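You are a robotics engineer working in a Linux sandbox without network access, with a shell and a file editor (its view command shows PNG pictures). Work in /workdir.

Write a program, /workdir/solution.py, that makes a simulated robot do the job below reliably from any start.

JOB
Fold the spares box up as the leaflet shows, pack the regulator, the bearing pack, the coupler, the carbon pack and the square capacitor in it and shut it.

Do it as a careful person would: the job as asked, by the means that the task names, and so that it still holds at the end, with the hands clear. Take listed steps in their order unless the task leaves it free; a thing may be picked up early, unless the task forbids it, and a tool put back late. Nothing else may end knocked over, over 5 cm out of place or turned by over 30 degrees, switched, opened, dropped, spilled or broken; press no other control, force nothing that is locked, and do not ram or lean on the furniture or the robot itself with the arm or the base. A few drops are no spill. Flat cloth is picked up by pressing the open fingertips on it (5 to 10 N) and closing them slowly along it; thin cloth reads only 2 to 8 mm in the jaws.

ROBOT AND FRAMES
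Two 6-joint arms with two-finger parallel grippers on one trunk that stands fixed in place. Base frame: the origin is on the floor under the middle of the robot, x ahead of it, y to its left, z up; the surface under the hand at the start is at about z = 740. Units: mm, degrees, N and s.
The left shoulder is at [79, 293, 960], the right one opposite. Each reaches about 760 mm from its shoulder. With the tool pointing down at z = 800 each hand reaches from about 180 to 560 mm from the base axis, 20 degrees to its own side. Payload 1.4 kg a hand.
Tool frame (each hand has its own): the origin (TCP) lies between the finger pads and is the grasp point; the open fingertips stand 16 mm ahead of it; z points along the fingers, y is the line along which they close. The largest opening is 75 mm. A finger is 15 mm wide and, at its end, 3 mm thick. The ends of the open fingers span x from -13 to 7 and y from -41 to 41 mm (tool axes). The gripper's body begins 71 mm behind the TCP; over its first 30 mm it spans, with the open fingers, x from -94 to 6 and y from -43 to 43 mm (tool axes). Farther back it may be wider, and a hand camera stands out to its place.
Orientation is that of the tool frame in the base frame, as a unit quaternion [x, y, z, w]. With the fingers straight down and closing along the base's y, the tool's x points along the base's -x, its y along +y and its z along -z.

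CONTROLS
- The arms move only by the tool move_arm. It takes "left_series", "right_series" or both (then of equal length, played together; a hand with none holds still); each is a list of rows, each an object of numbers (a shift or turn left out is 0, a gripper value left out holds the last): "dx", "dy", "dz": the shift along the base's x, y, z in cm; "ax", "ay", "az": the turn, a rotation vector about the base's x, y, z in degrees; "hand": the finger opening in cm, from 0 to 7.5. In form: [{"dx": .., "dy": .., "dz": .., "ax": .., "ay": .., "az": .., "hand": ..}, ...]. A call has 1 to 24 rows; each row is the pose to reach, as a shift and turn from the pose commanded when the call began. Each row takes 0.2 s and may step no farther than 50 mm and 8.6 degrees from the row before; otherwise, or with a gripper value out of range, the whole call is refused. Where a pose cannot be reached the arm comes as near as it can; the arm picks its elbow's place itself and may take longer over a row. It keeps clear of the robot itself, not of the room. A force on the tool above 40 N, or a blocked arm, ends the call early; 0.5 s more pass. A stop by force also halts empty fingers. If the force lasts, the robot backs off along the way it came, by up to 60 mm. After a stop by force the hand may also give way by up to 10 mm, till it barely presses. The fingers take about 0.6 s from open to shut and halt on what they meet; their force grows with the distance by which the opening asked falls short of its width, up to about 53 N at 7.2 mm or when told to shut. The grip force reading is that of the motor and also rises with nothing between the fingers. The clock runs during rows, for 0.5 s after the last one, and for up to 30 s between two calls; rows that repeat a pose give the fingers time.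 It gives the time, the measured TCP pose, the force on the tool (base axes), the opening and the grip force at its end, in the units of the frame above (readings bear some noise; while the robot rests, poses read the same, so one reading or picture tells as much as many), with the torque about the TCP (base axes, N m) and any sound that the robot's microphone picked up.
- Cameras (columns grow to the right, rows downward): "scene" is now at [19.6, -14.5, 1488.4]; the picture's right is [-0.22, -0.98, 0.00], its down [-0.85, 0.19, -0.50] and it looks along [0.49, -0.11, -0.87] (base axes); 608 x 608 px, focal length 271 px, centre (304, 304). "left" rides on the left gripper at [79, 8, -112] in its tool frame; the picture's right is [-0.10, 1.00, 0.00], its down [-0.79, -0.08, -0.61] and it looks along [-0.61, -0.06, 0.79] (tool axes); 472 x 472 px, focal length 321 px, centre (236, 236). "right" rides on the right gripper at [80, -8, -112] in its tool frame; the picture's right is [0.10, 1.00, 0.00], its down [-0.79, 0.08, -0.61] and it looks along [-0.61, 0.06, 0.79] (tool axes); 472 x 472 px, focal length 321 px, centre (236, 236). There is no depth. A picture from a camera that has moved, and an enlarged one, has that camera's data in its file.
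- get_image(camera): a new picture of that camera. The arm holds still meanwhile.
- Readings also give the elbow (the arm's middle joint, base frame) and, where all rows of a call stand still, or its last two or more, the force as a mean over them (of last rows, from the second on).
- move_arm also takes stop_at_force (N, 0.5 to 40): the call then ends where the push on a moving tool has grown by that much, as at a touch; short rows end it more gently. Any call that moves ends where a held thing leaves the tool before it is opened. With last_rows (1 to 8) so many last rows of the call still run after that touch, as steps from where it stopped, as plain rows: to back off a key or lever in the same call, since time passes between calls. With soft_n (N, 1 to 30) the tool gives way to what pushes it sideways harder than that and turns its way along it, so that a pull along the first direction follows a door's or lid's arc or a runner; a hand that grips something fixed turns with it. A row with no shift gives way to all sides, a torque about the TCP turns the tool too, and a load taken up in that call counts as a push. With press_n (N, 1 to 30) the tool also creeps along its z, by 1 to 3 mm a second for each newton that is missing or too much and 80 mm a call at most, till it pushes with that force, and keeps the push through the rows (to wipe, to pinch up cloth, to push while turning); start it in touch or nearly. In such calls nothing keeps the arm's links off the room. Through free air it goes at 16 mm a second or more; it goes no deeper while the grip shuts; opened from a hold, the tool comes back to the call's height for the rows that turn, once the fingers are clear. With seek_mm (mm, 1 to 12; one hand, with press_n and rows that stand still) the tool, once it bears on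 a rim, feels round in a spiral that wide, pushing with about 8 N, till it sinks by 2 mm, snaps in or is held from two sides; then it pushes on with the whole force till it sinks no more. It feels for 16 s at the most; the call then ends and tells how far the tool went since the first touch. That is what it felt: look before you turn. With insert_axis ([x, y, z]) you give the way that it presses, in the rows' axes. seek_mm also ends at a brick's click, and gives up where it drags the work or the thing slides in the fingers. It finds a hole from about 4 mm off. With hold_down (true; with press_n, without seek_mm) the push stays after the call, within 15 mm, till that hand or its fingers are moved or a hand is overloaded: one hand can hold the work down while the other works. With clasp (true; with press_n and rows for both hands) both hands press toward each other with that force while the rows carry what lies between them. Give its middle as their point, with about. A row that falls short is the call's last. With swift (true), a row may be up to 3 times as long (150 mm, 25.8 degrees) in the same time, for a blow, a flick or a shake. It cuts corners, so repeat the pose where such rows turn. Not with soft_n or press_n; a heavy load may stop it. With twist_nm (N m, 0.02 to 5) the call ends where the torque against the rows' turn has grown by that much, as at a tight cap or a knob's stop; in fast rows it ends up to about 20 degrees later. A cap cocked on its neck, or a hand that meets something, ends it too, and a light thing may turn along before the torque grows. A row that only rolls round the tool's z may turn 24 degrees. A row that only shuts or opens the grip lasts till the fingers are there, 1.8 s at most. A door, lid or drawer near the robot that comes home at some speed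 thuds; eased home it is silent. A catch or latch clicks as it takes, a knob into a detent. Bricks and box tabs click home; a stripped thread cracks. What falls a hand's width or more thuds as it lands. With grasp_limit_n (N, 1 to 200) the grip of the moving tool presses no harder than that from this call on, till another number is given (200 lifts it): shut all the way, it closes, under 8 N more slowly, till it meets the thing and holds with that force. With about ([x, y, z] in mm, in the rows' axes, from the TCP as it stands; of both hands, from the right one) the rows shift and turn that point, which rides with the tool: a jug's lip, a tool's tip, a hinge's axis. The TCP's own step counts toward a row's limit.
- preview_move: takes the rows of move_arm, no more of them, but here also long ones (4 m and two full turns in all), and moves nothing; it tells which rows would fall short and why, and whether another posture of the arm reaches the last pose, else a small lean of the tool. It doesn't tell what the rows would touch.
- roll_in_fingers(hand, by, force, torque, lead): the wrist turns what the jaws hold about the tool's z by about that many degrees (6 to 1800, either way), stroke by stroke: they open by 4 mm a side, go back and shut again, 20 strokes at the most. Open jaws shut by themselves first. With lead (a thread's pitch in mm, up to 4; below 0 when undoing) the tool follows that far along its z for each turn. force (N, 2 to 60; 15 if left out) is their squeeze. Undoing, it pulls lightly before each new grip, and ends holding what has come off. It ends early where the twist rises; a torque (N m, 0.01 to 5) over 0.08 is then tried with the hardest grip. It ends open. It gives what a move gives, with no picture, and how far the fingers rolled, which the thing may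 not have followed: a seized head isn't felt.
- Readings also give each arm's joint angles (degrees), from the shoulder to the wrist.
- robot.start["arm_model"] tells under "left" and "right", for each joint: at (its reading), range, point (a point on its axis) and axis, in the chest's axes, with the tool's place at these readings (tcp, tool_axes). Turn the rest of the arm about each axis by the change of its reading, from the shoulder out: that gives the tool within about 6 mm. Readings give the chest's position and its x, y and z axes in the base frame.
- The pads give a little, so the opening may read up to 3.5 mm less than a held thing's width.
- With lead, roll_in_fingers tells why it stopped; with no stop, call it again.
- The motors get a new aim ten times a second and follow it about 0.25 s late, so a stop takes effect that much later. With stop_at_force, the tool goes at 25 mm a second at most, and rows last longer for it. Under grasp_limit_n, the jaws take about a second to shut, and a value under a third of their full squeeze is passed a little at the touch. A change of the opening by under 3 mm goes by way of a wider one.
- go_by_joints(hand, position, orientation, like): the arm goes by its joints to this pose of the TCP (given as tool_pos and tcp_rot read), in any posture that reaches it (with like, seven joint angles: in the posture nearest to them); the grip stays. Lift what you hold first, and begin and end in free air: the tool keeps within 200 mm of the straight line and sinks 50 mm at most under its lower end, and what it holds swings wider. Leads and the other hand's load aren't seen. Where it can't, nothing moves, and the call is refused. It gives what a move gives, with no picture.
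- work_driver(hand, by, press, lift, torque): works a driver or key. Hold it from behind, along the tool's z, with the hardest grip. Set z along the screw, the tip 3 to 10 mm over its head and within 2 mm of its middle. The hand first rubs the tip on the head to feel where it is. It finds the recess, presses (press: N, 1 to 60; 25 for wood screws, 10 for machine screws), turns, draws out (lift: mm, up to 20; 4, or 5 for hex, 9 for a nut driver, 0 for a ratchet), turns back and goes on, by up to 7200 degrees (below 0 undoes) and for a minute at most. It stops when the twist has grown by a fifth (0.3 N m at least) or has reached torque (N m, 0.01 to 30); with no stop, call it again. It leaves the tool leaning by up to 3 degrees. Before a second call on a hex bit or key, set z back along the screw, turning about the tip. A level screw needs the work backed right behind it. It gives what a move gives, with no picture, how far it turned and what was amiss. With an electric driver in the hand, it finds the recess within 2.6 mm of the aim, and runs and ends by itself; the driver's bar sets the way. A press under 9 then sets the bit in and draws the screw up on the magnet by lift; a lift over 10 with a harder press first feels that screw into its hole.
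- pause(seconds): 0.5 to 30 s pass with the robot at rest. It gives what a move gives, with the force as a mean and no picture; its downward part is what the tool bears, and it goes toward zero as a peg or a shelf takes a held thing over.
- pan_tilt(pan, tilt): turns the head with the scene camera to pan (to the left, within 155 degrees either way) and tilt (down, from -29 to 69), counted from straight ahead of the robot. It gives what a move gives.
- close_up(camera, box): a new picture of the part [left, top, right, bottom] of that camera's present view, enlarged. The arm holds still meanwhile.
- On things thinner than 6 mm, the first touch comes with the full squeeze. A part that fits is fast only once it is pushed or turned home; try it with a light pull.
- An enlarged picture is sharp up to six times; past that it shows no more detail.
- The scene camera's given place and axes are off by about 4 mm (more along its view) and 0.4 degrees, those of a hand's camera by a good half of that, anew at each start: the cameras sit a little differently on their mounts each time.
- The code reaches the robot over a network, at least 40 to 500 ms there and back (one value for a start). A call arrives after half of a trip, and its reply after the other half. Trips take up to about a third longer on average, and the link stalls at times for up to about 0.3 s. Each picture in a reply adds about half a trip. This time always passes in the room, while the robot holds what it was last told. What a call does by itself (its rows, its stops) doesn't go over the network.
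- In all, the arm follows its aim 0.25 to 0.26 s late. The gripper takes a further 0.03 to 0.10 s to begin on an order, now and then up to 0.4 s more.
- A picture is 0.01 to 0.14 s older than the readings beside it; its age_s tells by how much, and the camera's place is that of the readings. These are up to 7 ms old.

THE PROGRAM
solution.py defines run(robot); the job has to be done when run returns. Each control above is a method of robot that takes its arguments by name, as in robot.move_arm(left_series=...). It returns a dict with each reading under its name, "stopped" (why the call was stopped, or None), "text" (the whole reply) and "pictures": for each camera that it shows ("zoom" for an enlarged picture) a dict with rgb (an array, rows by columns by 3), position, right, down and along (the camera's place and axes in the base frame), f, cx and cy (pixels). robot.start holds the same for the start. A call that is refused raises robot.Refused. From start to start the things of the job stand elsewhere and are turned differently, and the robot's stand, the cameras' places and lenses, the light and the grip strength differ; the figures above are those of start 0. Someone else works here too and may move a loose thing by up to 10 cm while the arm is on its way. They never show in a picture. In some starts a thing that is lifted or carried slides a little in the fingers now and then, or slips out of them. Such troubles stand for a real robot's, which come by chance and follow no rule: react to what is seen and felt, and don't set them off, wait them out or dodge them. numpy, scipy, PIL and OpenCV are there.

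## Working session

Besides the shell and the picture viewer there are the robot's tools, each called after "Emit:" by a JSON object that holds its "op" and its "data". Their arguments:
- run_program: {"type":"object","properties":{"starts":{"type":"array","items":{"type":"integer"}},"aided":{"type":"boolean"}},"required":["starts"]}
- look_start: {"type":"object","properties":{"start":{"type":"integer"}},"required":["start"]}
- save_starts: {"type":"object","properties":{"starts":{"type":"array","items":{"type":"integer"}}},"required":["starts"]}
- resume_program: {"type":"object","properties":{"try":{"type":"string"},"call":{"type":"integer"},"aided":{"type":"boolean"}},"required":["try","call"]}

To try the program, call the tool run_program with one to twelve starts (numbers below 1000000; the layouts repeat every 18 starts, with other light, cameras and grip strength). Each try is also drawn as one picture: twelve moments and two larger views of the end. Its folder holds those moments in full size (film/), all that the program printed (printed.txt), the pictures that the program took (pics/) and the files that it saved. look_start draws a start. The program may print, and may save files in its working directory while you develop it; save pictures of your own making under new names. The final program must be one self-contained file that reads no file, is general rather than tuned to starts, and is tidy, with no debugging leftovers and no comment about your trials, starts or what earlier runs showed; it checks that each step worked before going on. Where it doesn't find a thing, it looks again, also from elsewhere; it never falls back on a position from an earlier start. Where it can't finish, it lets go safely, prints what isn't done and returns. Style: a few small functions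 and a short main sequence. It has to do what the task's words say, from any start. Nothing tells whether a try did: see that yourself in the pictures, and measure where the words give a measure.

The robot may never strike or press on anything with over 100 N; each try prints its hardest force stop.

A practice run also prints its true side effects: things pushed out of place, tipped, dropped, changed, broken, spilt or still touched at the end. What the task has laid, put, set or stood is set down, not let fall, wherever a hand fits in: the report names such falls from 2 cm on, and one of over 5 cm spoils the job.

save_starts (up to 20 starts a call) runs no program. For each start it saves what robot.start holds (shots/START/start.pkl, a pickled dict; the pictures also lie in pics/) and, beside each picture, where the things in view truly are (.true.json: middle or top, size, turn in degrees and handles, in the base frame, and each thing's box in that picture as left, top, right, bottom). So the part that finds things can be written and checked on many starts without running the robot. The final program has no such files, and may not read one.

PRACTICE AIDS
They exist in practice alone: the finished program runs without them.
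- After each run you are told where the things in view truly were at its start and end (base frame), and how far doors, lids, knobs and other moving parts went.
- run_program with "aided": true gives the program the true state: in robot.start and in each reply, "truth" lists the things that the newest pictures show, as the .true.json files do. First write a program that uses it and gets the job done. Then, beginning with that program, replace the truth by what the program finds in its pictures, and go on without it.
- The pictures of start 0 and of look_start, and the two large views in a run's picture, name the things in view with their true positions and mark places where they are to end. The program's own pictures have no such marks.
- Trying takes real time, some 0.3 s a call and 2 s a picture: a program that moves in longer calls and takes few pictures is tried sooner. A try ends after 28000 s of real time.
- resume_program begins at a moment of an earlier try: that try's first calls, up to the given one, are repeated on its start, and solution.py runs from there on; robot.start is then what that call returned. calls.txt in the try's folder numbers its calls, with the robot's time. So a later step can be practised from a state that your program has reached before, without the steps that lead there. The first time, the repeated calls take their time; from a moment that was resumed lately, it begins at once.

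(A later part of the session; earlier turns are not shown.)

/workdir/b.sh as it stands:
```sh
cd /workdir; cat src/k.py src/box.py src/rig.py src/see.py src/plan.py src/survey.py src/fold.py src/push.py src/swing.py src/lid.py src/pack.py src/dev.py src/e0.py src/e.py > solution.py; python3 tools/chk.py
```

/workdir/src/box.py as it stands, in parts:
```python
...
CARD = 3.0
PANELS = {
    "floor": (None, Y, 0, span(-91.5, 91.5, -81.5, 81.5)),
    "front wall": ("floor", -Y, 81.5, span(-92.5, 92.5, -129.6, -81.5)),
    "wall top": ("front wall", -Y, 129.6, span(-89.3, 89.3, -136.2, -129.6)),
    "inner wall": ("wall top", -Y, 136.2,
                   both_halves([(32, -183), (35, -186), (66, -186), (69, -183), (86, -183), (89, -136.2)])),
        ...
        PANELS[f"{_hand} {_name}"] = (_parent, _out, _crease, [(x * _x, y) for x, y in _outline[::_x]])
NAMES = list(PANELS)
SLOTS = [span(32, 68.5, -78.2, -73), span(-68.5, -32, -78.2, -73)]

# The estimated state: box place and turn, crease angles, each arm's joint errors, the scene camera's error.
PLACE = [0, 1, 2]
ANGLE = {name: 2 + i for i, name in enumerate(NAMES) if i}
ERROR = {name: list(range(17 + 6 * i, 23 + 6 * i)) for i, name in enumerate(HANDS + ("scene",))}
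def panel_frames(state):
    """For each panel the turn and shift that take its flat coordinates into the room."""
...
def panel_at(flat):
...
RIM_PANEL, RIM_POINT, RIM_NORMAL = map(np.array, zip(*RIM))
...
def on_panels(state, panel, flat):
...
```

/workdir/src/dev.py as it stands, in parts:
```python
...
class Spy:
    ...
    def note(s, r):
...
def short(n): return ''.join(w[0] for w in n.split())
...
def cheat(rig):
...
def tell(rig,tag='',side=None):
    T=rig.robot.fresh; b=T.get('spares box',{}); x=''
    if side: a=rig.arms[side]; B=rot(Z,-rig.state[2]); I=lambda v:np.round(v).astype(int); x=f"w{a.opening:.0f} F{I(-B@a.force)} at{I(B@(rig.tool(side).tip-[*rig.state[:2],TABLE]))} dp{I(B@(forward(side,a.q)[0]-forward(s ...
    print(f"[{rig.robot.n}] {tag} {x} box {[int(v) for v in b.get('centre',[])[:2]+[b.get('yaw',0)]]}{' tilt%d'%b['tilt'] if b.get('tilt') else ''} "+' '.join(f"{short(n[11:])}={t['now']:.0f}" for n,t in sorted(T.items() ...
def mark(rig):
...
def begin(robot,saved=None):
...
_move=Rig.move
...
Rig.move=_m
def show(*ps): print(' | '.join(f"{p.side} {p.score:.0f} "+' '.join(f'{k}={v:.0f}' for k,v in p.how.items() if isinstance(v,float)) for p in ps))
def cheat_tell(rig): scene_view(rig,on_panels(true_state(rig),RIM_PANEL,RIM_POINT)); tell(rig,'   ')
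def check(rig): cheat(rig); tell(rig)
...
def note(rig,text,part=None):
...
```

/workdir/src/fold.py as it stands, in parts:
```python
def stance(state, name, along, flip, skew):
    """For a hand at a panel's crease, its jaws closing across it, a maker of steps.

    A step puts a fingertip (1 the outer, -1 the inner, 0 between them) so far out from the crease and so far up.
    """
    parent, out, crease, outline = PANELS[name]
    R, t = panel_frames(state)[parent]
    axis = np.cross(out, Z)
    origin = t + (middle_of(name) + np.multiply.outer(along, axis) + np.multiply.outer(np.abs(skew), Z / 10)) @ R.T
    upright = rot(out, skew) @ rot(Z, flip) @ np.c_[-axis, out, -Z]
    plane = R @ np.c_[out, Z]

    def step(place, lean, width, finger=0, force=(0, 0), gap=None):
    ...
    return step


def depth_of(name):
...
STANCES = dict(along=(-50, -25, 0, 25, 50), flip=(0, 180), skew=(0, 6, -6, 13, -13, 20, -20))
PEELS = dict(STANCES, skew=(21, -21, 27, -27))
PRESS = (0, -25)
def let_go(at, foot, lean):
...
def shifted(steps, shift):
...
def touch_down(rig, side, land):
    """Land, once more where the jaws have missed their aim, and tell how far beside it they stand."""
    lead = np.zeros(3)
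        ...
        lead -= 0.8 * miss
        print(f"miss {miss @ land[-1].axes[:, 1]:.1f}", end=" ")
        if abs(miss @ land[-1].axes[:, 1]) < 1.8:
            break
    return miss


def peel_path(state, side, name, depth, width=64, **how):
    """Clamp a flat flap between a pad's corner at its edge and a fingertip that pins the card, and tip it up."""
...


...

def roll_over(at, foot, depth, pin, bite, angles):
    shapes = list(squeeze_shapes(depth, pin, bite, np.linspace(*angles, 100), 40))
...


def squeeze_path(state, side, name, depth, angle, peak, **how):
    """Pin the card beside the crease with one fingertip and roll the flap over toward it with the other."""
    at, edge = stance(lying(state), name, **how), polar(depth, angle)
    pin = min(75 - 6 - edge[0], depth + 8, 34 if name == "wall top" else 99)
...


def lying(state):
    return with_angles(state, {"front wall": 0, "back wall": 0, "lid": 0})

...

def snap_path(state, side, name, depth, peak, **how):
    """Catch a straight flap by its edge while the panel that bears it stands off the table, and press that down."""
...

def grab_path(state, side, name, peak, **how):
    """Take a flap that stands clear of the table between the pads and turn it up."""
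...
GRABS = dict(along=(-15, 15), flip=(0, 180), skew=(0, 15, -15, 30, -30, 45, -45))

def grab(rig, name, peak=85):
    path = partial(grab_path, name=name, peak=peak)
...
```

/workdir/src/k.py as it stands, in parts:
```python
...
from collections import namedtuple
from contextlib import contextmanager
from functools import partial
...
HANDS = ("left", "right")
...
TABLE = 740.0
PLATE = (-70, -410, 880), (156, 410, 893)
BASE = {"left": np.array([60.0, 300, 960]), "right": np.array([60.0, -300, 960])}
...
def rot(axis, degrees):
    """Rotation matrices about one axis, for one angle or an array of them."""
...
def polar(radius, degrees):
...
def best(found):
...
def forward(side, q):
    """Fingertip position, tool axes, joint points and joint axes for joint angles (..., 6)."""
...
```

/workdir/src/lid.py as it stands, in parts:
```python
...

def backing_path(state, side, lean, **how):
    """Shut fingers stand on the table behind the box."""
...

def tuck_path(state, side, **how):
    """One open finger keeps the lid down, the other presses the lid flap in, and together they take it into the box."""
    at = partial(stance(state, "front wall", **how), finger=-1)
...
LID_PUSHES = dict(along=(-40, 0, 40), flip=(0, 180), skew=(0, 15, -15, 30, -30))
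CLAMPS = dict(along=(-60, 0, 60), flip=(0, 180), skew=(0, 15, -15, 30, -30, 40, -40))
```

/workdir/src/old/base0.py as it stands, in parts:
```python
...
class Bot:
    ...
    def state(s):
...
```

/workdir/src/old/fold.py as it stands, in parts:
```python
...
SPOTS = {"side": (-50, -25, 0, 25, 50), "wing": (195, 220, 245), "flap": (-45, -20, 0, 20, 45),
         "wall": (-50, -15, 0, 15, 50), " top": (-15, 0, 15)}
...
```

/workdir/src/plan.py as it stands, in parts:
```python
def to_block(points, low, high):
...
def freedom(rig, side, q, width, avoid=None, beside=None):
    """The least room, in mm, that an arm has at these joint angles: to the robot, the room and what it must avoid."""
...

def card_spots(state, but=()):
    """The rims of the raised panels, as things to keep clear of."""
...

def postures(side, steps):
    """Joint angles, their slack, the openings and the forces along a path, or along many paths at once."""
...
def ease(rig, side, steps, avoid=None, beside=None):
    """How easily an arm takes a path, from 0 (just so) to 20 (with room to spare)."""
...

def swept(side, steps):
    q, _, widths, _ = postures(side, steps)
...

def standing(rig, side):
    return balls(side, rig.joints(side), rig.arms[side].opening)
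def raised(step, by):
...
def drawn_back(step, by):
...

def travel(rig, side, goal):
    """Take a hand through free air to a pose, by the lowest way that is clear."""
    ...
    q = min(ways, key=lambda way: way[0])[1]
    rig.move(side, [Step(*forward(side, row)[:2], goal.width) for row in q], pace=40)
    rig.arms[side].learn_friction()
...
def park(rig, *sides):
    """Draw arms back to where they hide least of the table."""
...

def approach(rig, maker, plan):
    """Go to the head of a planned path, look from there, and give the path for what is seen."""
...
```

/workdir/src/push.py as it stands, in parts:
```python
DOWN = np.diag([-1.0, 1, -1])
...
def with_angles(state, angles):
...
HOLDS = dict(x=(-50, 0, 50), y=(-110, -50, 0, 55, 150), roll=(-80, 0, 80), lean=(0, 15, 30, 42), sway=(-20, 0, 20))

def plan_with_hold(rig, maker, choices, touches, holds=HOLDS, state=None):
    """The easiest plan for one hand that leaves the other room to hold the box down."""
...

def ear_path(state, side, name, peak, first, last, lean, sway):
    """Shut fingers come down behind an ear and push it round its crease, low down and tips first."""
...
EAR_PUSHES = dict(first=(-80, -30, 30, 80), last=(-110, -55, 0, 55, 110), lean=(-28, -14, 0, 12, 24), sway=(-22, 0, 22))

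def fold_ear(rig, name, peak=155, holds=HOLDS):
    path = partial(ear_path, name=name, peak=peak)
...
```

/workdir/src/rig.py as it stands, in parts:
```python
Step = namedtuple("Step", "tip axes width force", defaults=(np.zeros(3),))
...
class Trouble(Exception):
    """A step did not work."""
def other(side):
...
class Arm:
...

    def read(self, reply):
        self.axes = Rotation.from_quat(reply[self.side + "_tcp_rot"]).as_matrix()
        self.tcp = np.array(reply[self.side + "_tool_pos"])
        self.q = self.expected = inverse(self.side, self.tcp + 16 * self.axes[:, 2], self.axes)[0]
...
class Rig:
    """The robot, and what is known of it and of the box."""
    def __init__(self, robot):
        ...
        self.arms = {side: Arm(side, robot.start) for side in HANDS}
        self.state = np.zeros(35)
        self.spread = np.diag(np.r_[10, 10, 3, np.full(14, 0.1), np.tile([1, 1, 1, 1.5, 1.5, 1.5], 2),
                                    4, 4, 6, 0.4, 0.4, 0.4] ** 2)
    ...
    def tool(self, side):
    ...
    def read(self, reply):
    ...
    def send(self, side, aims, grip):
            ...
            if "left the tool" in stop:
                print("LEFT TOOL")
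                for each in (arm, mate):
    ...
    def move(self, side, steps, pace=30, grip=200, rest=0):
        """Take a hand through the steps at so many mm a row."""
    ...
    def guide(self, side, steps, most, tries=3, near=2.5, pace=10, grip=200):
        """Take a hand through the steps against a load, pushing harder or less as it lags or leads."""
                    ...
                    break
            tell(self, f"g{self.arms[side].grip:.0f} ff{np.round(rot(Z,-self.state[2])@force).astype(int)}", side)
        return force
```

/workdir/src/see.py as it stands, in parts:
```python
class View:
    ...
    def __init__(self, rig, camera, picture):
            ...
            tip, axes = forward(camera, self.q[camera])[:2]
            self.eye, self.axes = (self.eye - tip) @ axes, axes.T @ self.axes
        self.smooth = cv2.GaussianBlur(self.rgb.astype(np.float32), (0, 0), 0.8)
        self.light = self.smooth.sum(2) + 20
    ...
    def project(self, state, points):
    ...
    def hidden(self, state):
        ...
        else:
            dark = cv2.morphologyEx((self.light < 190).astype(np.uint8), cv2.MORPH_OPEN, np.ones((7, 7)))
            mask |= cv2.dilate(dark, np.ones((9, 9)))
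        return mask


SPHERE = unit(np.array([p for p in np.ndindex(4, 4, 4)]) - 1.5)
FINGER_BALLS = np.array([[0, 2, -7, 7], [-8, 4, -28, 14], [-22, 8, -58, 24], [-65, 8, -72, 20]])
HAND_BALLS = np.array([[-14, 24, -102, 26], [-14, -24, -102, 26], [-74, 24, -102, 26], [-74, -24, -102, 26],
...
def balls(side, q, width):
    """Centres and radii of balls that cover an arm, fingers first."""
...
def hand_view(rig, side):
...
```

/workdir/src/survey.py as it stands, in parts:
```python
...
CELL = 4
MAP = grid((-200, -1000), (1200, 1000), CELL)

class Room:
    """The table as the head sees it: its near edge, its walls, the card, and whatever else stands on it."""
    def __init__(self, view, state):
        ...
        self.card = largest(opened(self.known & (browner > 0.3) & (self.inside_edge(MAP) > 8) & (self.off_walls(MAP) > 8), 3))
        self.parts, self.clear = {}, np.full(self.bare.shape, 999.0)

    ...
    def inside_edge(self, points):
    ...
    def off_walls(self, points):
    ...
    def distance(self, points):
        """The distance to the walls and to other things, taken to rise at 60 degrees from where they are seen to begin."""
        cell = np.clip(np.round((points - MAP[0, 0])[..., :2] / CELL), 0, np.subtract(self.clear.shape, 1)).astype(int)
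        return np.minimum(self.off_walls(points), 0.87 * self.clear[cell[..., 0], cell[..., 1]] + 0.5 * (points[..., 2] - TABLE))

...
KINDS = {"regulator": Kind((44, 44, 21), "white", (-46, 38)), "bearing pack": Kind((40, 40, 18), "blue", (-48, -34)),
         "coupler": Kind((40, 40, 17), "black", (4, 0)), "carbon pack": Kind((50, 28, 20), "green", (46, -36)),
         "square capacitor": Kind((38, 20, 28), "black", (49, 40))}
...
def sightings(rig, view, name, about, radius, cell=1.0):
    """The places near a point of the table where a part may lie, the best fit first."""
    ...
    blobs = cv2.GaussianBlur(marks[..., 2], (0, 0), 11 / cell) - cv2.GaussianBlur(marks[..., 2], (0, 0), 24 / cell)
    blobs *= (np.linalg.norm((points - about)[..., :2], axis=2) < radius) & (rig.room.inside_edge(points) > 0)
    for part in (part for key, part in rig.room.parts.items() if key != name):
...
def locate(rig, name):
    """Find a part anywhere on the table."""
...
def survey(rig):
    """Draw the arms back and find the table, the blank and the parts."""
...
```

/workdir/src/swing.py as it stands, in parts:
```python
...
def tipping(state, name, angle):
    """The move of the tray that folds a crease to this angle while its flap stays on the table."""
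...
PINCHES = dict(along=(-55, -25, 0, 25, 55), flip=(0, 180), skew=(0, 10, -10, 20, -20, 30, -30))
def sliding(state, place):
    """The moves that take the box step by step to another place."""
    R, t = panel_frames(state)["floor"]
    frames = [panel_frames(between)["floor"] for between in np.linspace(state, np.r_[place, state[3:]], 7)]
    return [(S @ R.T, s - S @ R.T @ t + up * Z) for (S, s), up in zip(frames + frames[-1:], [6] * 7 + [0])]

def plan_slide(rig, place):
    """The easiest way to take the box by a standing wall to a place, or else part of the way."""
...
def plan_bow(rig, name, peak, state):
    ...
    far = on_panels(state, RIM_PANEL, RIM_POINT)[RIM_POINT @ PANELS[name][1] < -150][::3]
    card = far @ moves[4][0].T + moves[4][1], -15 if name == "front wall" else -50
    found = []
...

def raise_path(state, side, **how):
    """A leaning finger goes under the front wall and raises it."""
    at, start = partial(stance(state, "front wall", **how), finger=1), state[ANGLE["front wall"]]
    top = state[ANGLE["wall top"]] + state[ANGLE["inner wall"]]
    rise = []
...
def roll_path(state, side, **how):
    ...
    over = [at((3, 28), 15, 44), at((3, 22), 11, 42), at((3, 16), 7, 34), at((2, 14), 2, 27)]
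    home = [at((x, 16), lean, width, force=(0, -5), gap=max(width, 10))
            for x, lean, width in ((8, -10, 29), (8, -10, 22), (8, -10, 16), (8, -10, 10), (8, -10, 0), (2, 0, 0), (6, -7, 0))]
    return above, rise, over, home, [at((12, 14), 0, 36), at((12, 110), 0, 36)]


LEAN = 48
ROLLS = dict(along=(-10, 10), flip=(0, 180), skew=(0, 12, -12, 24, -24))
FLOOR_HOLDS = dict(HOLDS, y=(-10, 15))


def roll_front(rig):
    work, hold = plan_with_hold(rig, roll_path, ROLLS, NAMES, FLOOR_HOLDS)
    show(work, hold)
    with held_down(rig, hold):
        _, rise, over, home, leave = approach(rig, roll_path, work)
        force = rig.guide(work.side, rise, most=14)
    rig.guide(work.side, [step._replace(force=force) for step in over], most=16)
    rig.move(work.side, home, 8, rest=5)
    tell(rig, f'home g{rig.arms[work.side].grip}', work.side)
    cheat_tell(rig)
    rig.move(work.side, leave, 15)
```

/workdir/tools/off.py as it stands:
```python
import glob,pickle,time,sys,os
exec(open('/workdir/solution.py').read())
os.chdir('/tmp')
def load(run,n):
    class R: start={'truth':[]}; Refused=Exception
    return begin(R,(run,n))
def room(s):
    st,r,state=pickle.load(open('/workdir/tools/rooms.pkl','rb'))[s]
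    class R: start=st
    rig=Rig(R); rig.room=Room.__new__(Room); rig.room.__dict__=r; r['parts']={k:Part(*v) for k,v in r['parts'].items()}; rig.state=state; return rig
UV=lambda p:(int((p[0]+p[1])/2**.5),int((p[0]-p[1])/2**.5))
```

```bash
cd /workdir; mkdir -p src/old/ctx6; cp src/*.py src/old/ctx6/; rm src/e0.py src/e_*.py; python3 - <<'E'
def cut(s,a,b,new):
    i=s.index(a); j=s.index(b,i) if b else len(s); return s[:i]+new+s[j:]
s=open('src/plan.py').read()
s=cut(s,'def card_spots','def postures','''SPOTS = np.r_[RIM_POINT[::3], [(x, y, 0) for x in range(-60, 61, 30) for y in range(160, 270, 30)]]
SPOT_PANEL = np.r_[RIM_PANEL[::3], np.full(20, NAMES.index("lid"))]


def card_spots(state, but=()):
    """The raised panels, as things to keep clear of."""
    spots = on_panels(state, SPOT_PANEL, SPOTS)
    keep = (spots[:, 2] > TABLE + 8) & ~np.isin(SPOT_PANEL, [NAMES.index(name) for name in but])
    return (spots[keep], -6) if keep.any() else None


''')
s=cut(s,'def swept','def standing','''def swept(side, steps, margin):
    q, _, widths, _ = postures(side, steps)
    centres, radii = balls(side, q, widths)
    return centres.reshape(-1, 3), np.tile(radii, len(steps)) + margin


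# A plan's path gives, for a state of the box, the hand's steps in stages.
Plan = namedtuple("Plan", "score side path")
DISLIKE = dict(along=1.5, skew=8, lean=5, sway=3, first=1.5, last=4, x=1.5, y=2)


def plans(rig, state, maker, choices, touches=(), sides=HANDS, beside=None):
    """The easiest ways, best first, to take a path: by which hand and with which of the choices."""
    table = np.array(list(product(*choices.values())), float)
    cost = np.abs(table) / (np.abs(table).max(0) + 1e-9) @ [DISLIKE.get(name, 0) for name in choices]
    found = []
    for side in sides:
        steps = sum(maker(state, side, **dict(zip(choices, table.T))), [])
        scores = ease(rig, side, steps[::2], card_spots(state, touches), beside) - (cost - cost.min())
        found += [Plan(scores[i], side, partial(maker, side=side, **dict(zip(choices, table[i])))) for i in np.argsort(-scores)[:5]]
    return sorted(found, key=lambda plan: -plan.score)


def worst(team):
    return min(plan.score for plan in team)


def single(rig, maker, choices, touches):
    """A planner for work that takes one hand."""
    return lambda state: plans(rig, state, maker, choices, touches)[:1]


''')
s=cut(s,'def approach',None,'''def approach(rig, plan):
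    """Go to the head of a planned path, look from there, and give the path for what is seen."""
    travel(rig, plan.side, plan.path(rig.state)[0][0])
    look(rig, plan.side)
    return plan.path(rig.state)


def withdraw(rig):
    """Let go with both hands, lift them clear and draw them back."""
    for side in HANDS:
        here = rig.tool(side)
        if here.tip[2] < TABLE + 130:
            loose = here._replace(width=min(75, here.width + 14))
            ways = [[loose, raised(drawn_back(loose, back), up)] for back, up in ((0, 90), (45, 55), (80, 0), (35, 20))]
            with suppress(Trouble):
                rig.move(side, max(ways, key=lambda way: min(5, ease(rig, side, way[1:]))), 12)
    with suppress(Trouble):
        park(rig, *HANDS)
''')
open('src/plan.py','w').write(s)
s=open('src/k.py').read().replace('import contextmanager','import contextmanager, suppress'); open('src/k.py','w').write(s)

s=open('src/fold.py').read()
s=s.replace('''        print(f"miss {miss @ land[-1].axes[:, 1]:.1f}", end=" ")\n''','')
s=cut(s,'def peel_path','def roll_over','''def peel_path(state, side, name, width=64, **how):
    """Clamp a flat flap between a pad's corner at its edge and a fingertip that pins the card, and tip it up."""
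    at, depth = stance(state, name, **how), depth_of(name)
    foot, tilts = (depth + 3 - width, CARD / 2), ((-3, 7), (-9, 14), (-15, 14), (-21, 14), (-27, 18), (-33, 18))
    return ([at((depth + 5, up), 6, 75, 1) for up in (55, 9, -CARD / 2)],
            [at(foot, lean, width - less, -1, PRESS, width) for lean, less in tilts], let_go(at, foot, -36))


def family(name):
    """A flap, the panel that bears it, and the panels that it bears."""
    return [each for each in NAMES if name in (each, PANELS[each][0])] + [PANELS[name][0]]


def peel_planner(rig, name):
    return single(rig, partial(peel_path, name=name), PEELS, family(name))


def peel(rig, name):
    plan, = arrange(rig, peel_planner(rig, name))
    side, arm, lean = plan.side, rig.arms[plan.side], 2.5
    shift = touch_down(rig, side, approach(rig, plan)[0])
    at = stance(rig.state, name, *(plan.path.keywords[key] for key in STANCES))
    edge = partial(at, (depth_of(name) + 5, -CARD / 2), finger=1, force=PRESS)
    while arm.grip < 9 and arm.opening > depth_of(name) + 6:
        rig.move(side, shifted([edge(lean, arm.width), edge(lean, arm.width - 3.2)], shift), 8, rest=1)
        note(rig, f"{lean:.1f}:{arm.opening:.0f}/{arm.grip:.0f}")
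        lean -= np.interp(arm.grip, (1, 3, 7), (1, 0.6, 0.4))
    _, roll, leave = plan.path(rig.state, width=arm.opening)
    for step in shifted(roll, shift):
        rig.move(side, [step], 5, grip=11)
        note(rig, f"{arm.opening:.0f}/{arm.grip:.0f}")
    rig.move(side, shifted(leave, shift), 20)


''')
s=s.replace('def squeeze_path(state, side, name, depth, angle, peak, **how):','''def flap(state, name):
    """A flap's depth and angle. The wall top and the inner wall fold as one flap."""
    return (53.4, state[ANGLE[name]] + state[ANGLE["inner wall"]]) if name == "wall top" else (depth_of(name), state[ANGLE[name]])


def squeeze_path(state, side, name, peak, **how):''')
s=s.replace('''    at, edge = stance(lying(state), name, **how), polar(depth, angle)''','''    depth, angle = flap(state, name)
    at, edge = stance(lying(state), name, **how), polar(depth, angle)''')
s=s.replace('def snap_path(state, side, name, depth, peak, **how):','def snap_path(state, side, name, peak, **how):').replace('''    parent, out, crease, outline = PANELS[name]
    at, (R, t), (S, s)''','''    parent, out, depth = *PANELS[name][:2], flap(state, name)[0]
    at, (R, t), (S, s)''')
s=s.replace('def grab_path(','''def squeeze(rig, name, peak):
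    angle, is_side = flap(rig.state, name)[1], "side" in name
    maker = snap_path if angle < 15 and not is_side else squeeze_path
    choices = dict(STANCES, along=(-12, 12)) if not is_side else PEELS if angle < 15 else STANCES
    plan, = arrange(rig, single(rig, partial(maker, name=name, peak=peak), choices, NAMES if "lid" in name else family(name)))
    land, roll, leave = approach(rig, plan)
    shift = touch_down(rig, plan.side, land)
    for stage in [roll[:1], roll[1:3], roll[3:7], roll[7:]] if angle < 15 else [roll]:
        rig.move(plan.side, shifted(stage, shift), 8, grip=15 if angle < 20 else 25)
        tell(rig, "sq", plan.side)
    if angle > 50 or not is_side:
        rig.robot.pause(seconds=8)
    rig.move(plan.side, shifted(leave, shift), 20)


def grab_path(''')
s=cut(s,'def grab(rig',None,'''def grab(rig, name, peak):
    plan, = arrange(rig, single(rig, partial(grab_path, name=name, peak=peak), GRABS, ["lid", name]))
    land, bend, leave = approach(rig, plan)
    rig.move(plan.side, land, 10)
    for stage in (bend[:2], bend[2:3], bend[3:4], bend[4:5], bend[5:6], bend[6:]):
        rig.move(plan.side, stage, 8, grip=30, rest=1)
        tell(rig, "grab", plan.side)
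    rig.move(plan.side, leave, 15)
''')
open('src/fold.py','w').write(s)

s=open('src/push.py').read()
s=cut(s,'def plan_with_hold','def ear_path','''def with_hold(rig, maker, choices, touches, holds):
    """A planner for work of one hand that leaves the other room to hold the box down."""
    def planner(state):
        teams = []
        for work in plans(rig, state, maker, choices, touches)[:6]:
            if work.score < -5 or teams and worst(teams[-1]) > min(8, work.score):
                break
            beside = swept(work.side, sum(work.path(state)[:2], []), 25)
            teams.append((work, plans(rig, state, hold_path, holds, (), [other(work.side)], beside)[0]))
        return max(teams, key=worst, default=(work, work))
    return planner


@contextmanager
def held_down(rig, hold):
    above, near, down = hold.path(rig.state)[0]
    travel(rig, hold.side, above)
    rig.move(hold.side, [near, down._replace(force=-3 * Z)], 12)
    rig.move(hold.side, [down._replace(tip=rig.tool(hold.side).tip)], 12)
    yield
    rig.move(hold.side, [raised(down, 0), above], 15)


''')
s=cut(s,'def fold_ear',None,'''def push_ear(rig, name, peak):
    work, hold = arrange(rig, with_hold(rig, partial(ear_path, name=name, peak=peak), EAR_PUSHES, family(name), HOLDS))
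    with held_down(rig, hold):
        _, push, leave = approach(rig, work)
        rig.move(work.side, push, 10, rest=12)
        tell(rig, "ear", work.side)
        rig.move(work.side, leave, 20)
''')
open('src/push.py','w').write(s)

s=open('src/swing.py').read()
s=cut(s,'def plan_slide','def raise_path','''def pinches(rig, state, moves):
    return [plan for wall in SIDES if state[ANGLE[wall]] > 55
            for plan in plans(rig, state, partial(pinch_path, name=wall, moves=moves), PINCHES, NAMES)]


def route(rig, state, place, legs=3):
    """The pinches, each with the place where it ends, that take the box to a place. Empty if there is no way."""
    for share in (1, 0.55, 0.3)[:legs]:
        stop = state[PLACE] + share * (place - state[PLACE])
        found = pinches(rig, state, sliding(state, stop))
        if found and best(found).score > 0:
            rest = route(rig, placed(state, stop), place, legs - 1) if share < 1 else []
            return [(best(found), stop)] + rest if rest or share == 1 else []
    return []


def slide(rig, plan, stop):
    down, along, up = approach(rig, plan)
    rig.move(plan.side, down, 12, grip=30, rest=2)
    rig.move(plan.side, along, 12, grip=30, rest=2)
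    rig.state[PLACE] = stop
    rig.move(plan.side, up, 12, grip=30)
    review(rig)


def placed(state, place):
    return np.r_[place, state[3:]]


def box_room(rig, state):
    """The least room that the box has to the things about it and before it would tip off the table."""
    spots = on_panels(state, RIM_PANEL[::5], RIM_POINT[::5])
    gaps = [cdist(spots, [part.centre]).min() - np.hypot(*part.size[:2]) / 2 - 6
            for name, part in rig.room.parts.items() if name not in rig.packed]
    return min(rig.room.distance(spots).min() - 15, to_block(spots, *PLATE).min() - 20, *gaps,
               rig.room.inside_edge(spots.mean(0)) - 70, rig.room.inside_edge(panel_frames(state)["floor"][1]) - 55)


PLACES = np.array(list(product(range(265, 541, 25), range(-300, 301, 30), range(-96, 97, 12))), float)


def better_place(rig, planner, score):
    """The route to the place for the box that best combines ease for some work with a short way there."""
    here, least, legs = rig.state[PLACE], min(0, box_room(rig, rig.state) - 3), []
    places = PLACES + here * Z
    tolls = np.linalg.norm((places - here) * (1, 1, 2), axis=1) / 50
    for i in np.argsort(tolls):
        if 10 - tolls[i] < score:
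            break
        states = np.linspace(placed(rig.state, places[i]), rig.state, 6)
        if box_room(rig, states[0]) > 0 and all(box_room(rig, state) > least for state in states[1:-1]):
            worth = min(10, worst(planner(states[0]))) - tolls[i]
            way = route(rig, rig.state, places[i]) if worth > score else []
            score, legs = (worth, way) if way else (score, legs)
    return legs


def arrange(rig, planner):
    """Slide the box to where some work is easy, unless it is easy enough here, and give the plans for that work."""
    team = planner(rig.state)
    for enough in (3, -1, -1):
        legs = better_place(rig, planner, max(worst(team) - 2, -9)) if worst(team) < enough else []
        if not legs:
            break
        for _, stop in legs:
            slide(rig, best(pinches(rig, rig.state, sliding(rig.state, stop))), stop)
        team = planner(rig.state)
    show(*team)
    if worst(team) < -5:
        raise Trouble("there is no room for the hands")
    return team


def bow_planner(rig, name, peak):
    """A planner for taking the tray by a side and tipping it onto a flat flap."""
    def planner(state):
        moves = [tipping(state, name, peak * share) for share in np.sin(np.linspace(0, np.pi, 9))]
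        swung = on_panels(state, SPOT_PANEL, SPOTS)[SPOTS @ PANELS[name][1] < -150] @ moves[4][0].T + moves[4][1]
        card = swung, -15 if name == "front wall" else -50
        return [best(plan._replace(score=min(plan.score, ease(rig, plan.side, plan.path(state)[1][4:5], card), swing_room(state, moves)))
                     for plan in pinches(rig, state, moves))]
    return planner


def swing_room(state, moves):
    spots = on_panels(state, SPOT_PANEL, SPOTS)
    stops = np.array([spots @ R.T + t for R, t in moves])
    return to_block(np.linspace(stops[:-1], stops[1:], 8), *PLATE).min() - 20


def bow(rig, name, peak):
    plan, = arrange(rig, bow_planner(rig, name, peak))
    down, tip, up = approach(rig, plan)
    rig.move(plan.side, down, 12, rest=3)
    rig.move(plan.side, [step._replace(force=-4 * Z) for step in tip[:5]], 10, rest=25)
    tell(rig, "tipped", plan.side)
    rig.move(plan.side, tip[5:] + up, 14)


''')
s=s.replace('np.linspace(state, np.r_[place, state[3:]], 7)','np.linspace(state, placed(state, place), 7)')
s=cut(s,'    home = [at(',None,'''    home = [at((x, 16), lean, width, force=(0, -5), gap=max(width, 10))
            for x, lean, width in ((8, -10, 29), (8, -10, 22), (8, -10, 16), (8, -10, 10), (8, -10, 0), (2, 0, 0), (1, 4, 0))]
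    return above, rise, over, home, [at((5, 16), -4, 0, force=(0, -5), gap=10)], [at((12, 14), 0, 36), at((12, 110), 0, 36)]


LEAN = 48
ROLLS = dict(along=(-10, 10), flip=(0, 180), skew=(0, 12, -12, 24, -24))
FLOOR_HOLDS = dict(HOLDS, y=(-10, 15))


def raise_wall(rig, name):
    work, hold = arrange(rig, with_hold(rig, raise_path, ROLLS, NAMES, FLOOR_HOLDS))
    with held_down(rig, hold):
        _, rise, leave = approach(rig, work)
        rig.guide(work.side, rise, most=14)
        rig.move(work.side, leave, 15)


def roll_wall(rig, name):
    work, hold = arrange(rig, with_hold(rig, roll_path, ROLLS, NAMES, FLOOR_HOLDS))
    with held_down(rig, hold):
        _, rise, over, home, settle, leave = approach(rig, work)
        force = rig.guide(work.side, rise, most=14)
    rig.guide(work.side, [step._replace(force=force) for step in over], most=16)
    for step in home:
        rig.move(work.side, [step], 8, grip=30, rest=2)
        tell(rig, "home", work.side)
    rig.move(work.side, settle, 8, grip=8, rest=5)
    tell(rig, "soft", work.side)
    rig.move(work.side, leave, 15)
''')
open('src/swing.py','w').write(s)

s=open('src/lid.py').read()
s+='''

def shut_planner(rig):
    """A planner for the four parts that the two hands play in shutting the lid."""
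    def planner(state):
        lift = plans(rig, state, lid_path, LID_PUSHES, NAMES)[0]
        lift = lift._replace(score=min(lift.score, rig.room.inside_edge(panel_frames(state)["floor"][1]) - 105))
        if lift.score < -5:
            return [lift]
        front = [other(lift.side)]
        clamp = plans(rig, state, clamp_path, CLAMPS, NAMES, front, swept(lift.side, lift.path(state)[1], 5))[0]
        tuck = plans(rig, state, tuck_path, LID_PUSHES, NAMES, front)[0]
        beside = swept(tuck.side, sum(tuck.path(state)[:4], []), 15)
        return lift, clamp, tuck, plans(rig, state, backing_path, dict(LID_PUSHES, lean=(8, 16, 24)), NAMES, [lift.side], beside)[0]
    return planner


def shut(rig, name):
    lift, clamp, tuck, backing = arrange(rig, shut_planner(rig))
    front, rear = clamp.side, lift.side
    take, lean_out, leave = approach(rig, clamp)
    rig.move(front, take, 12, grip=25, rest=6)
    reach, up, over, down = approach(rig, lift)
    for side, stage, pace in ((rear, reach, 15), (rear, up, 10), (front, lean_out, 8), (rear, over, 8),
                              (front, leave[:2], 12), (rear, down, 8), (front, leave[2:], 20)):
        rig.move(side, stage, pace)
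        tell(rig, "lid", side)
    travel_lid(rig)
    above, on_top = tuck.path(rig.state)[0]
    rig.move(front, [above], 15)
    look(rig, front)
    (_, on_top), *press, off = tuck.path(rig.state)
    rig.move(front, [on_top], 8)
    come, stand, go = backing.path(rig.state, whole=True)
    rig.move(rear, come + stand, 12)
    for step in sum(press, []):
        rig.move(front, [step], 6, rest=1)
        tell(rig, "tuck", front)
    rig.robot.pause(seconds=10)
    rig.move(rear, go, 12)
    rig.move(front, off, 12)
'''
s=cut(s,'def backing_path','def tuck_path','''def backing_path(state, side, lean, whole=False, **how):
    """Shut fingers stand on the table behind the box; the whole path also leads there from the lid, and away."""
    at = stance(state, "back wall", **how)
    come = [at((-30, 115), 26, 0), at((30, 85), lean, 0), at((26, 10), lean, 0)]
    stand = [at((10, 6), lean, 0), at((10, -1), lean, 0, force=(0, -17))]
    return (come, stand, [at((18, 6), lean, 0), at((30, 90), lean, 0)]) if whole else (stand,)


''')
open('src/lid.py','w').write(s)

s=open('src/box.py').read().replace('NAMES = list(PANELS)\n','NAMES = list(PANELS)\nSIDES, EARS, WINGS = ([name for name in NAMES if kind in name] for kind in ("side", "ear", "wing"))\n'); open('src/box.py','w').write(s)
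s=open('src/rig.py').read()
s=s.replace('        self.state = np.zeros(35)\n','        self.state, self.packed, self.clicks = np.zeros(35), [], 0\n').replace('''    def read(self, reply):
        for arm''','''    def read(self, reply):
        self.clicks += str(reply.get("heard")).count("click")
        for arm''').replace('print("LEFT TOOL")','note(self, "LEFT TOOL")')
s=cut(s,'            tell(self, f"g{','        return force','            tell(self, "guide", side)\n')
open('src/rig.py','w').write(s)
s=open('src/survey.py').read()
s=s.replace('''        cell = np.clip(np.round((points - MAP[0, 0])[..., :2] / CELL), 0, np.subtract(self.clear.shape, 1)).astype(int)
        return np.minimum(self.off_walls(points), 0.87 * self.clear[cell[..., 0], cell[..., 1]] + 0.5 * (points[..., 2] - TABLE))''','''        return np.minimum(self.off_walls(points), 0.87 * self.clear[cells_of(points)] + 0.5 * (points[..., 2] - TABLE))''')
s=s.replace('''class Room:''','''def cells_of(points):
    cell = np.clip(np.round((points - MAP[0, 0])[..., :2] / CELL), 0, np.subtract(MAP.shape[:2], 1)).astype(int)
    return cell[..., 0], cell[..., 1]


class Room:''').replace('''        self.parts, self.clear =''','''        self.open = (cv2.GaussianBlur((self.bare | self.card) * 1.0, (0, 0), 35 / CELL) > 0.3) & (self.inside_edge(MAP) > 0)
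        self.parts, self.clear =''').replace('(rig.room.inside_edge(points) > 0)','rig.room.open[cells_of(points)]')
open('src/survey.py','w').write(s)
E
cat > src/pack.py <<'E'


def reach_path(state, side, part, spare, lean, turn, goal=None, goals=None):
    """Jaws come down on both sides of a part, where it lies or where it is to lie."""
    axes = rot(Z, part.yaw + turn) @ rot(Y, -lean) @ DOWN
    foot = part.centre - part.size[2] / 2 * Z if goals is None else goals[np.int_(goal)]
    tip = foot + 9 * axes[..., 2] * (1, 1, 0) + (max(7, part.size[2] - 16) + abs(lean) / 12) * Z
    low = Step(tip, axes, min(75, max(part.size[:2]) + spare))
    return [raised(drawn_back(low, 45), 45), raised(drawn_back(low, 15), 30), low],


LEANS = (-15, 0, 12, 22, 30, 37, 43, 48, 52)
TURNS = np.add.outer((0, 90, 180, 270), (0, -8, 8)).ravel()


@contextmanager
def lifted(rig, name):
    """Leave a part out of the things to keep clear of."""
    part = rig.room.parts.pop(name)
    try:
        yield part
    finally:
        rig.room.parts.setdefault(name, part)


def plan_carry(rig, state, name, goals, turns=TURNS):
    """The easiest plans to take a part up and to set it down nearly level at one of some places."""
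    found = []
    with lifted(rig, name) as part:
        for side, lean in product(HANDS, LEANS):
            take = partial(reach_path, part=part, lean=lean, spare=25)
            pick = plans(rig, state, take, dict(turn=range(0, 360, 15) if name == "coupler" else TURNS), sides=[side])[0]
            for tilt in (0, 10, 20) if pick.score > -8 else ():
                put = partial(reach_path, part=part._replace(yaw=state[2]), lean=lean - tilt, spare=8, goals=goals)
                team = pick, plans(rig, state, put, dict(goal=range(len(goals)), turn=turns), sides=[side])[0]
                found.append((min(worst(team), 8) - tilt / 5 - abs(lean - 15) / 8, team))
    return max(found, key=lambda way: way[0], default=(0, (pick, pick)))[1]


def aim_at(rig, name, part, pick):
    """Hover over a part until it is seen to lie still where the jaws are aimed, and tell where that is."""
    planned = part
    for tries in range(5):
        head = pick.path(rig.state, part=part)[0][0]
        rig.move(pick.side, [head], 15) if tries else travel(rig, pick.side, head)
        seen = sight_part(rig, pick.side, name, part)
        period = 90 if part.size[0] == part.size[1] else 180
        twist = (name != "coupler") * ((seen.yaw - planned.yaw + period / 2) % period - period / 2)
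        if np.linalg.norm(seen.centre - planned.centre) > 30 or abs(twist) > 15:
            break
        part, moved = seen._replace(yaw=planned.yaw + twist), np.linalg.norm(seen.centre - part.centre)
        if tries and moved < 4:
            return part
    raise Trouble(f"the {name} has moved")


def sight_part(rig, side, name, part):
    found = sightings(rig, hand_view(rig, side), name, part.centre, 45)
    [note(rig, f"hand {name[:3]} {part.score:.2f}", part=(name, part)) for part in found]
    if not found or found[0].score < 0.35:
        raise Trouble(f"the {name} is not under the hand")
    return found[0]


def carry(rig, name, pick, place):
    """Take a part up and set it down elsewhere."""
    side, arm = pick.side, rig.arms[pick.side]
    show(pick, place)
    if worst((pick, place)) < -5:
        raise Trouble(f"the {name} is out of reach")

    def holding(steps, pace, rest=0):
        rig.move(side, [step._replace(width=0) for step in steps], pace, grip=25, rest=rest)
        note(rig, f"w{arm.opening:.0f}")
        if arm.opening < 12:
            raise Trouble(f"the {name} is not in the jaws")
    with lifted(rig, name) as part:
        high, low, down = pick.path(rig.state, part=aim_at(rig, name, part, pick))[0]
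        rig.move(side, [low, down], 12)
        holding([down], 12, rest=12)
        holding([low, high], 20)
        high, low, down = place.path(rig.state)[0]
        travel(rig, side, high._replace(width=0), grip=25)
        holding([low, down, down._replace(force=-2 * Z)], 10)
        rig.move(side, [step._replace(width=arm.opening + 12) for step in [down] * 4 + [low, high]], 12)
        goal = place.path.keywords["goals"][int(place.path.keywords["goal"])]
        turned = place.path.keywords["turn"] - pick.path.keywords["turn"]
        rig.room.parts[name] = part._replace(centre=goal + part.size[2] / 2 * Z, yaw=rig.state[2] + turned)
    after_carry(rig, side, name)


WORK = np.array([370, -120, TABLE])


def to_box(rig, points):
    """How far places on the table are from the box, as seen from above."""
    gaps = cdist(points[:, :2], on_panels(rig.state, SPOT_PANEL, SPOTS)[:, :2]).min(1)
    return np.where(panel_at((points - (*rig.state[:2], 0)) @ rot(Z, rig.state[2])) == 0, 0, gaps)


def free_places(rig, name):
    """The places where a part would lie clear of everything else."""
    spots, others = MAP[::5, ::5].reshape(-1, 3), [part.centre for key, part in rig.room.parts.items() if key != name]
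    return spots[(rig.room.distance(spots) > 50) & (rig.room.inside_edge(spots) > 45) & rig.room.known[cells_of(spots)]
                 & (cdist(spots, others).min(1) > 72) & (cdist(spots, list(BASE.values())).min(1) < 700) & (to_box(rig, spots) > 50)]


def out_of_the_way(rig, points):
    return np.minimum(np.linalg.norm(points - WORK, axis=1), 270) + 2 * np.minimum(to_box(rig, points) - 70, 0)


def clear_away(rig, name):
    """Set a part aside if it lies on the blank or where the box will be worked on."""
    here, spots = rig.room.parts[name].centre, free_places(rig, name)
    gain = out_of_the_way(rig, spots) - out_of_the_way(rig, here[None]) - np.linalg.norm(spots - here, axis=1) / 8
    spots = spots[np.argsort(-gain)[:min(60, np.sum(gain > 30))]]
    for first in range(0, len(spots), 5):
        team = plan_carry(rig, rig.state, name, spots[first:first + 5], range(0, 360, 15))
        if worst(team) > -2:
            return carry(rig, name, *team)


def berth(state, name):
    R, t = panel_frames(state)["floor"]
    return (t + R @ (*KINDS[name].berth, CARD / 2))[None]


def pack_planner(rig):
    """A planner for reaching every part's place in the box with a hand that leans little."""
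    def planner(state):
        firm = Plan(rig.room.inside_edge(panel_frames(state)["floor"][1]) - 95, None, None)
        return [firm] + [plans(rig, state, partial(reach_path, part=part._replace(yaw=state[2]), lean=22, spare=8, goals=berth(state, name)),
                               dict(goal=[0], turn=TURNS), sides=[min(HANDS, key=lambda side: np.linalg.norm(BASE[side] - part.centre))])[0]
                         for name, part in rig.room.parts.items()]
    return planner


def pack(rig, name):
    """Put a part in its place in the box, or else where it can be taken up in a better way."""
    team = plan_carry(rig, rig.state, name, berth(rig.state, name))
    if worst(team) > -2:
        carry(rig, name, *team)
        rig.packed.append(name)
    else:
        spots = free_places(rig, name)
        spots = spots[np.argsort(cdist(spots, list(BASE.values())).max(1) - 2 * np.minimum(to_box(rig, spots), 90))]
        carry(rig, name, *plan_carry(rig, rig.state, name, spots[:36:3], range(0, 360, 15)))
E
sed -i 's/^def travel(rig, side, goal):/def travel(rig, side, goal, grip=200):/; s/goal.width) for row in q\], pace=40)/goal.width) for row in q], 40, grip)/' src/plan.py
cat > src/main.py <<'E'


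def fold(rig, name, least, way, tries=4, **how):
    """Work on a flap in some way until it rests at this angle at least."""
    while flap(rig.state, name)[1] < least:
        if not tries:
            raise Trouble(f"the {name} does not stay folded")
        tries -= 1
        stage(rig, way, name)
        try:
            way(rig, name, **how)
        except Trouble as trouble:
            print(f"{name}: {trouble}")
            withdraw(rig)
        review(rig, name)


def handle(rig, name, way, done, tries=6):
    """Move a part in some way until that has worked, and find it anew after any mishap."""
    for _ in range(tries):
        stage(rig, way, name)
        try:
            way(rig, name)
            park(rig, *HANDS)
            if done(name):
                return
        except Trouble as trouble:
            print(trouble)
            withdraw(rig)
            locate(rig, name)
    raise Trouble(f"the {name} could not be moved")


def clear_table(rig):
    for _ in range(2):
        for name in sorted(KINDS, key=lambda name: out_of_the_way(rig, rig.room.parts[name].centre[None])):
            handle(rig, name, clear_away, bool)


def fold_sides(rig):
    for name in sorted(SIDES, key=lambda name: -worst(peel_planner(rig, name)(rig.state))):
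        fold(rig, name, 5, peel)
        fold(rig, name, 82, squeeze, tries=6, peak=146)


def fold_ears(rig):
    for name in EARS:
        fold(rig, name, 80, push_ear, peak=155)


def fold_front(rig):
    if rig.state[ANGLE["wall top"]] < 50:
        fold(rig, "front wall", 9, bow, peak=55)
        fold(rig, "front wall", 25, raise_wall)
        fold(rig, "wall top", 55, squeeze, peak=125)
    fold(rig, "front wall", 30, raise_wall)
    fold(rig, "wall top", 170, roll_wall)


def fold_lid(rig):
    fold(rig, "back wall", 16, bow, peak=70)
    for name, least, peak in ((WINGS[1], 85, 148), ("lid flap", 58, 120), (WINGS[0], 85, 148)):
        fold(rig, name, 20, grab, peak=85)
    for name, least, peak in ((WINGS[0], 85, 148), (WINGS[1], 85, 148), ("lid flap", 58, 120)):
        fold(rig, name, least, squeeze, peak=peak)


def pack_parts(rig):
    arrange(rig, pack_planner(rig))
    for name in KINDS:
        if name not in rig.packed:
            handle(rig, name, pack, rig.packed.count)


def shut_lid(rig):
    fold(rig, "lid", 82, shut, tries=1)


STAGES = clear_table, fold_sides, fold_ears, fold_front, fold_lid, pack_parts, shut_lid
E
python3 - <<'E'
s=open('/workdir/src/dev.py').read()
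a=s.index('def show'); b=s.index('def cheat_tell')
s=s[:a]+'''def show(*ps): print('  plan',' | '.join(f"{p.side[0]}{p.score:.0f} "+' '.join(f'{k[:2]}={v:.0f}' for k,v in p.path.keywords.items() if isinstance(v,(float,int))) for p in ps if p.path))
def stage(rig,way,name): mark(rig); rig.way=way.__name__; print(f'\\n== [{rig.robot.n}] {way.__name__} {name}',end=' ',flush=True)
def review(rig,*names):
    for h in HANDS:
        if rig.tool(h).tip[2]<TABLE+200: rig.robot.get_image(camera=h)
    park(rig,*HANDS); cheat(rig); tell(rig,'RESULT')
def travel_lid(rig): cheat(rig)
def after_carry(rig,side,name):
    try: sight_part(rig,side,name,rig.room.parts[name])
    except Trouble as e: print(e)
'''+s[b:]
s=s.replace('''x=f"w{a.opening:.0f} F''','''x=f"w{a.opening:.0f} g{a.grip:.0f} F''')
open('/workdir/src/dev.py','w').write(s)
s=open('/workdir/src/see.py').read()
s=s.replace('''            dark = cv2.morphologyEx((self.light < 190).astype(np.uint8), cv2.MORPH_OPEN, np.ones((7, 7)))
            mask |= cv2.dilate(dark, np.ones((9, 9)))
        return mask
''','''            tip, R = forward(self.camera, self.q[self.camera] + state[ERROR[self.camera]])[:2]
            for solid in (FINGER + self.opening / 2 * Y, (FINGER + self.opening / 2 * Y) * (1, -1, 1), PALM):
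                cv2.fillConvexPoly(mask, cv2.convexHull(self.project(state, tip + solid @ R.T).astype(np.int32)), 1)
        return mask
''').replace('''            self.eye, self.axes = (self.eye - tip) @ axes, axes.T @ self.axes
''','''            self.eye, self.axes, self.opening = (self.eye - tip) @ axes, axes.T @ self.axes, rig.arms[camera].opening
''').replace('''FINGER_BALLS =''','''FINGER = np.array([(x, y, z) for back, thick, z in ((-10, 6, 4), (-54, 18, -46), (-98, 30, -76)) for x in (10, back) for y in (-4, thick)])
PALM = np.array(list(product((-98, 10), (-72, 72), (-68, -100))))
FINGER_BALLS =''')
open('/workdir/src/see.py','w').write(s)
E
cat > src/e.py <<'E'
def run(robot):
    import traceback
    saved=SAVED.get(round(robot.start['clock'])) if robot.start['clock']>1 else None
    rig=begin(robot,saved)
    try:
        if not saved: survey(rig); keep(rig)
        for f in STAGES[saved[2] if saved else 0:LAST]: f(rig)
    except Exception as e: print('END',repr(e),[(f.name,f.lineno) for f in traceback.extract_tb(e.__traceback__)][-4:])
SAVED={}; LAST=9
E
sed -i 's#src/dev.py src/e0.py#src/main.py src/dev.py#' b.sh; sh b.sh
cat > tools/dry.py <<'E'
# kinematic dry run: dry.py layout...
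exec(open('/workdir/tools/off.py').read())
import traceback
class Fake:
    n=0; fresh={}
    def pause(s,**k): pass
def send(s,side,aims,grip):
    a=s.arms[side]; q=np.array([q for q,w in aims]); s.rows+=len(aims)+3
    a.q=a.expected=a.told=a.goal; a.opening=max(a.width,30 if s.way in('pack','clear_away') else 0); a.grip=10
Rig.send=send
def mv(s,side,steps,*a,**k):
    q,sl,w,_=postures(side,steps); f=freedom(s,side,q,w,None,standing(s,other(side))).min()
    if f<-6 or sl.min()<0: print(f'!!{sys._getframe(1).f_code.co_name} {side[0]} free{f:.0f} slack{sl.min():.0f}',end=' ')
    _move(s,side,steps,*a,**k)
Rig.move=mv
look=tell=note=mark=after_carry=locate=lambda *a,**k:99
sight_part=lambda rig,side,name,part:part
def stage(rig,way,name):
    rig.way=way.__name__
    rig.tag=f'{way.__name__[:5]}:{short(name)}'
def show(*ps): print(rig.tag,''.join(f"{p.side[0]}{p.score:.0f}" for p in ps if p.side)+(f"@{ps[0].path.keywords['lean']}/{ps[1].path.keywords['lean']}{UV(ps[1].path.keywords['goals'][int(ps[1].path.keywords['goal'])])}" if rig.way in('pack','clear_away') else ''),end=' ',flush=True)
def travel_lid(rig): rig.state=with_angles(rig.state,{'back wall':90,'lid':58})
def review(rig,*names):
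    park(rig,*HANDS)
    if not names: print(f'>{UV(rig.state)}{rig.state[2]:.0f}'.replace(' ',''),end=' '); return
    n=names[0]; a=rig.state[ANGLE[n]]
    rig.state=with_angles(rig.state,dict(peel={n:13},push_ear={n:88},bow={n:20},raise_wall={n:40},roll_wall={'front wall':90,'wall top':85,'inner wall':95},grab={n:43},shut={n:92},squeeze={n:69,'front wall':15} if n=='wall top' else {n:70} if n=='lid flap' else {n:50 if a<30 else 88})[rig.way])
for s in map(int,sys.argv[1:]):
    rig=room(s); rig.robot=Fake(); rig.rows=0; rig.way=''; t=time.time(); print('##',s,end=' '); park(rig,*HANDS)
    try:
        for f in STAGES: rig.tag=rig.way=f.__name__; f(rig)
    except Exception as e: print('END',repr(e),[(f.name,f.lineno) for f in traceback.extract_tb(e.__traceback__)][-2:])
    print(f'cpu {time.time()-t:.0f} sim {rig.rows/5:.0f}',flush=True)
E
export OMP_NUM_THREADS=1; (timeout 560 python3 tools/dry.py 7 > /tmp/a.txt 2>&1 &  timeout 560 python3 tools/dry.py 12 > /tmp/b.txt 2>&1; wait); cat /tmp/a.txt /tmp/b.txt
```

```text
## 7 clear:cp r20r20@37/37(381, 523) clear:sc l20l20@12/12(367, 197) clear:c r20r15@37/37(424, 367) peel:rs r19 squee:rs r19 squee:rs r15 peel:ls r10 squee:ls r13 squee:ls r19 >(77,332)129 push_:rfe l12r15 >(219,261)33 >(123,251)9 push_:rbe l13r12 >(180,265)33 push_:lfe r16l10 >(98,311)129 push_:lbe r6l14 !!travel r free13 slack-82 !!push_ear r free-17 slack17 bow:fw l-20 front wall: there is no room for the hands
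>(219,261)33 raise:fw r13l12 squee:wt r13 raise:fw r16l11 roll_:wt r16l11 bow:bw l17 >(254,296)117 grab:llw r10 >(-3,378)141 grab:lf r12 !!grab r free-10 slack36 >(74,371)45 grab:rlw l11 >(91,388)21 squee:rlw l11 >(77,332)-27 squee:llw r18 >(77,332)-15 squee:lf r13 >(95,350)-3 pack_parts l10r10r9l11l20 pack:r r20r10@22/22(92, 290) pack:bp r7r9@43/43(38, 337) pack:c r15r9@37/37(98, 352) pack:cp r20r9@37/27(99, 408) pack:sc l10l7@0/-10(157, 359) !!travel l free10 slack-86 !!travel l free26 slack-106 >(300,427)45 shut:l l3r10r15l19 !!travel l free4 slack-86 cpu 226 sim 1244
## 12 peel:rs r20 squee:rs r20 squee:rs r20 peel:ls r20 squee:ls r20 squee:ls r20 >(205,417)141 push_:rfe l10r18 >(194,321)201 push_:rbe r19l11 push_:lfe l13r18 >(194,321)177 push_:lbe r13l12 bow:fw l20 raise:fw l20r12 >(152,364)165 squee:wt r14 raise:fw l20r12 roll_:wt l14r12 bow:bw r20 >(169,381)129 grab:llw r14 >(187,399)153 grab:lf r11 >(222,434)189 grab:rlw r17 >(205,417)189 squee:rlw r10 squee:llw r20 >(187,399)177 squee:lf r17 >(208,378)189 pack_parts l10l9r20l10r10 pack:r r17r10@43/33(223, 436) pack:bp l18l10@22/22(267, 379) pack:c r2r17@52/52(205, 375) pack:cp l16l9@22/22(192, 322) pack:sc l20l8@52/52(145, 381) shut:l r11l17l10r17 cpu 82 sim 1055
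```

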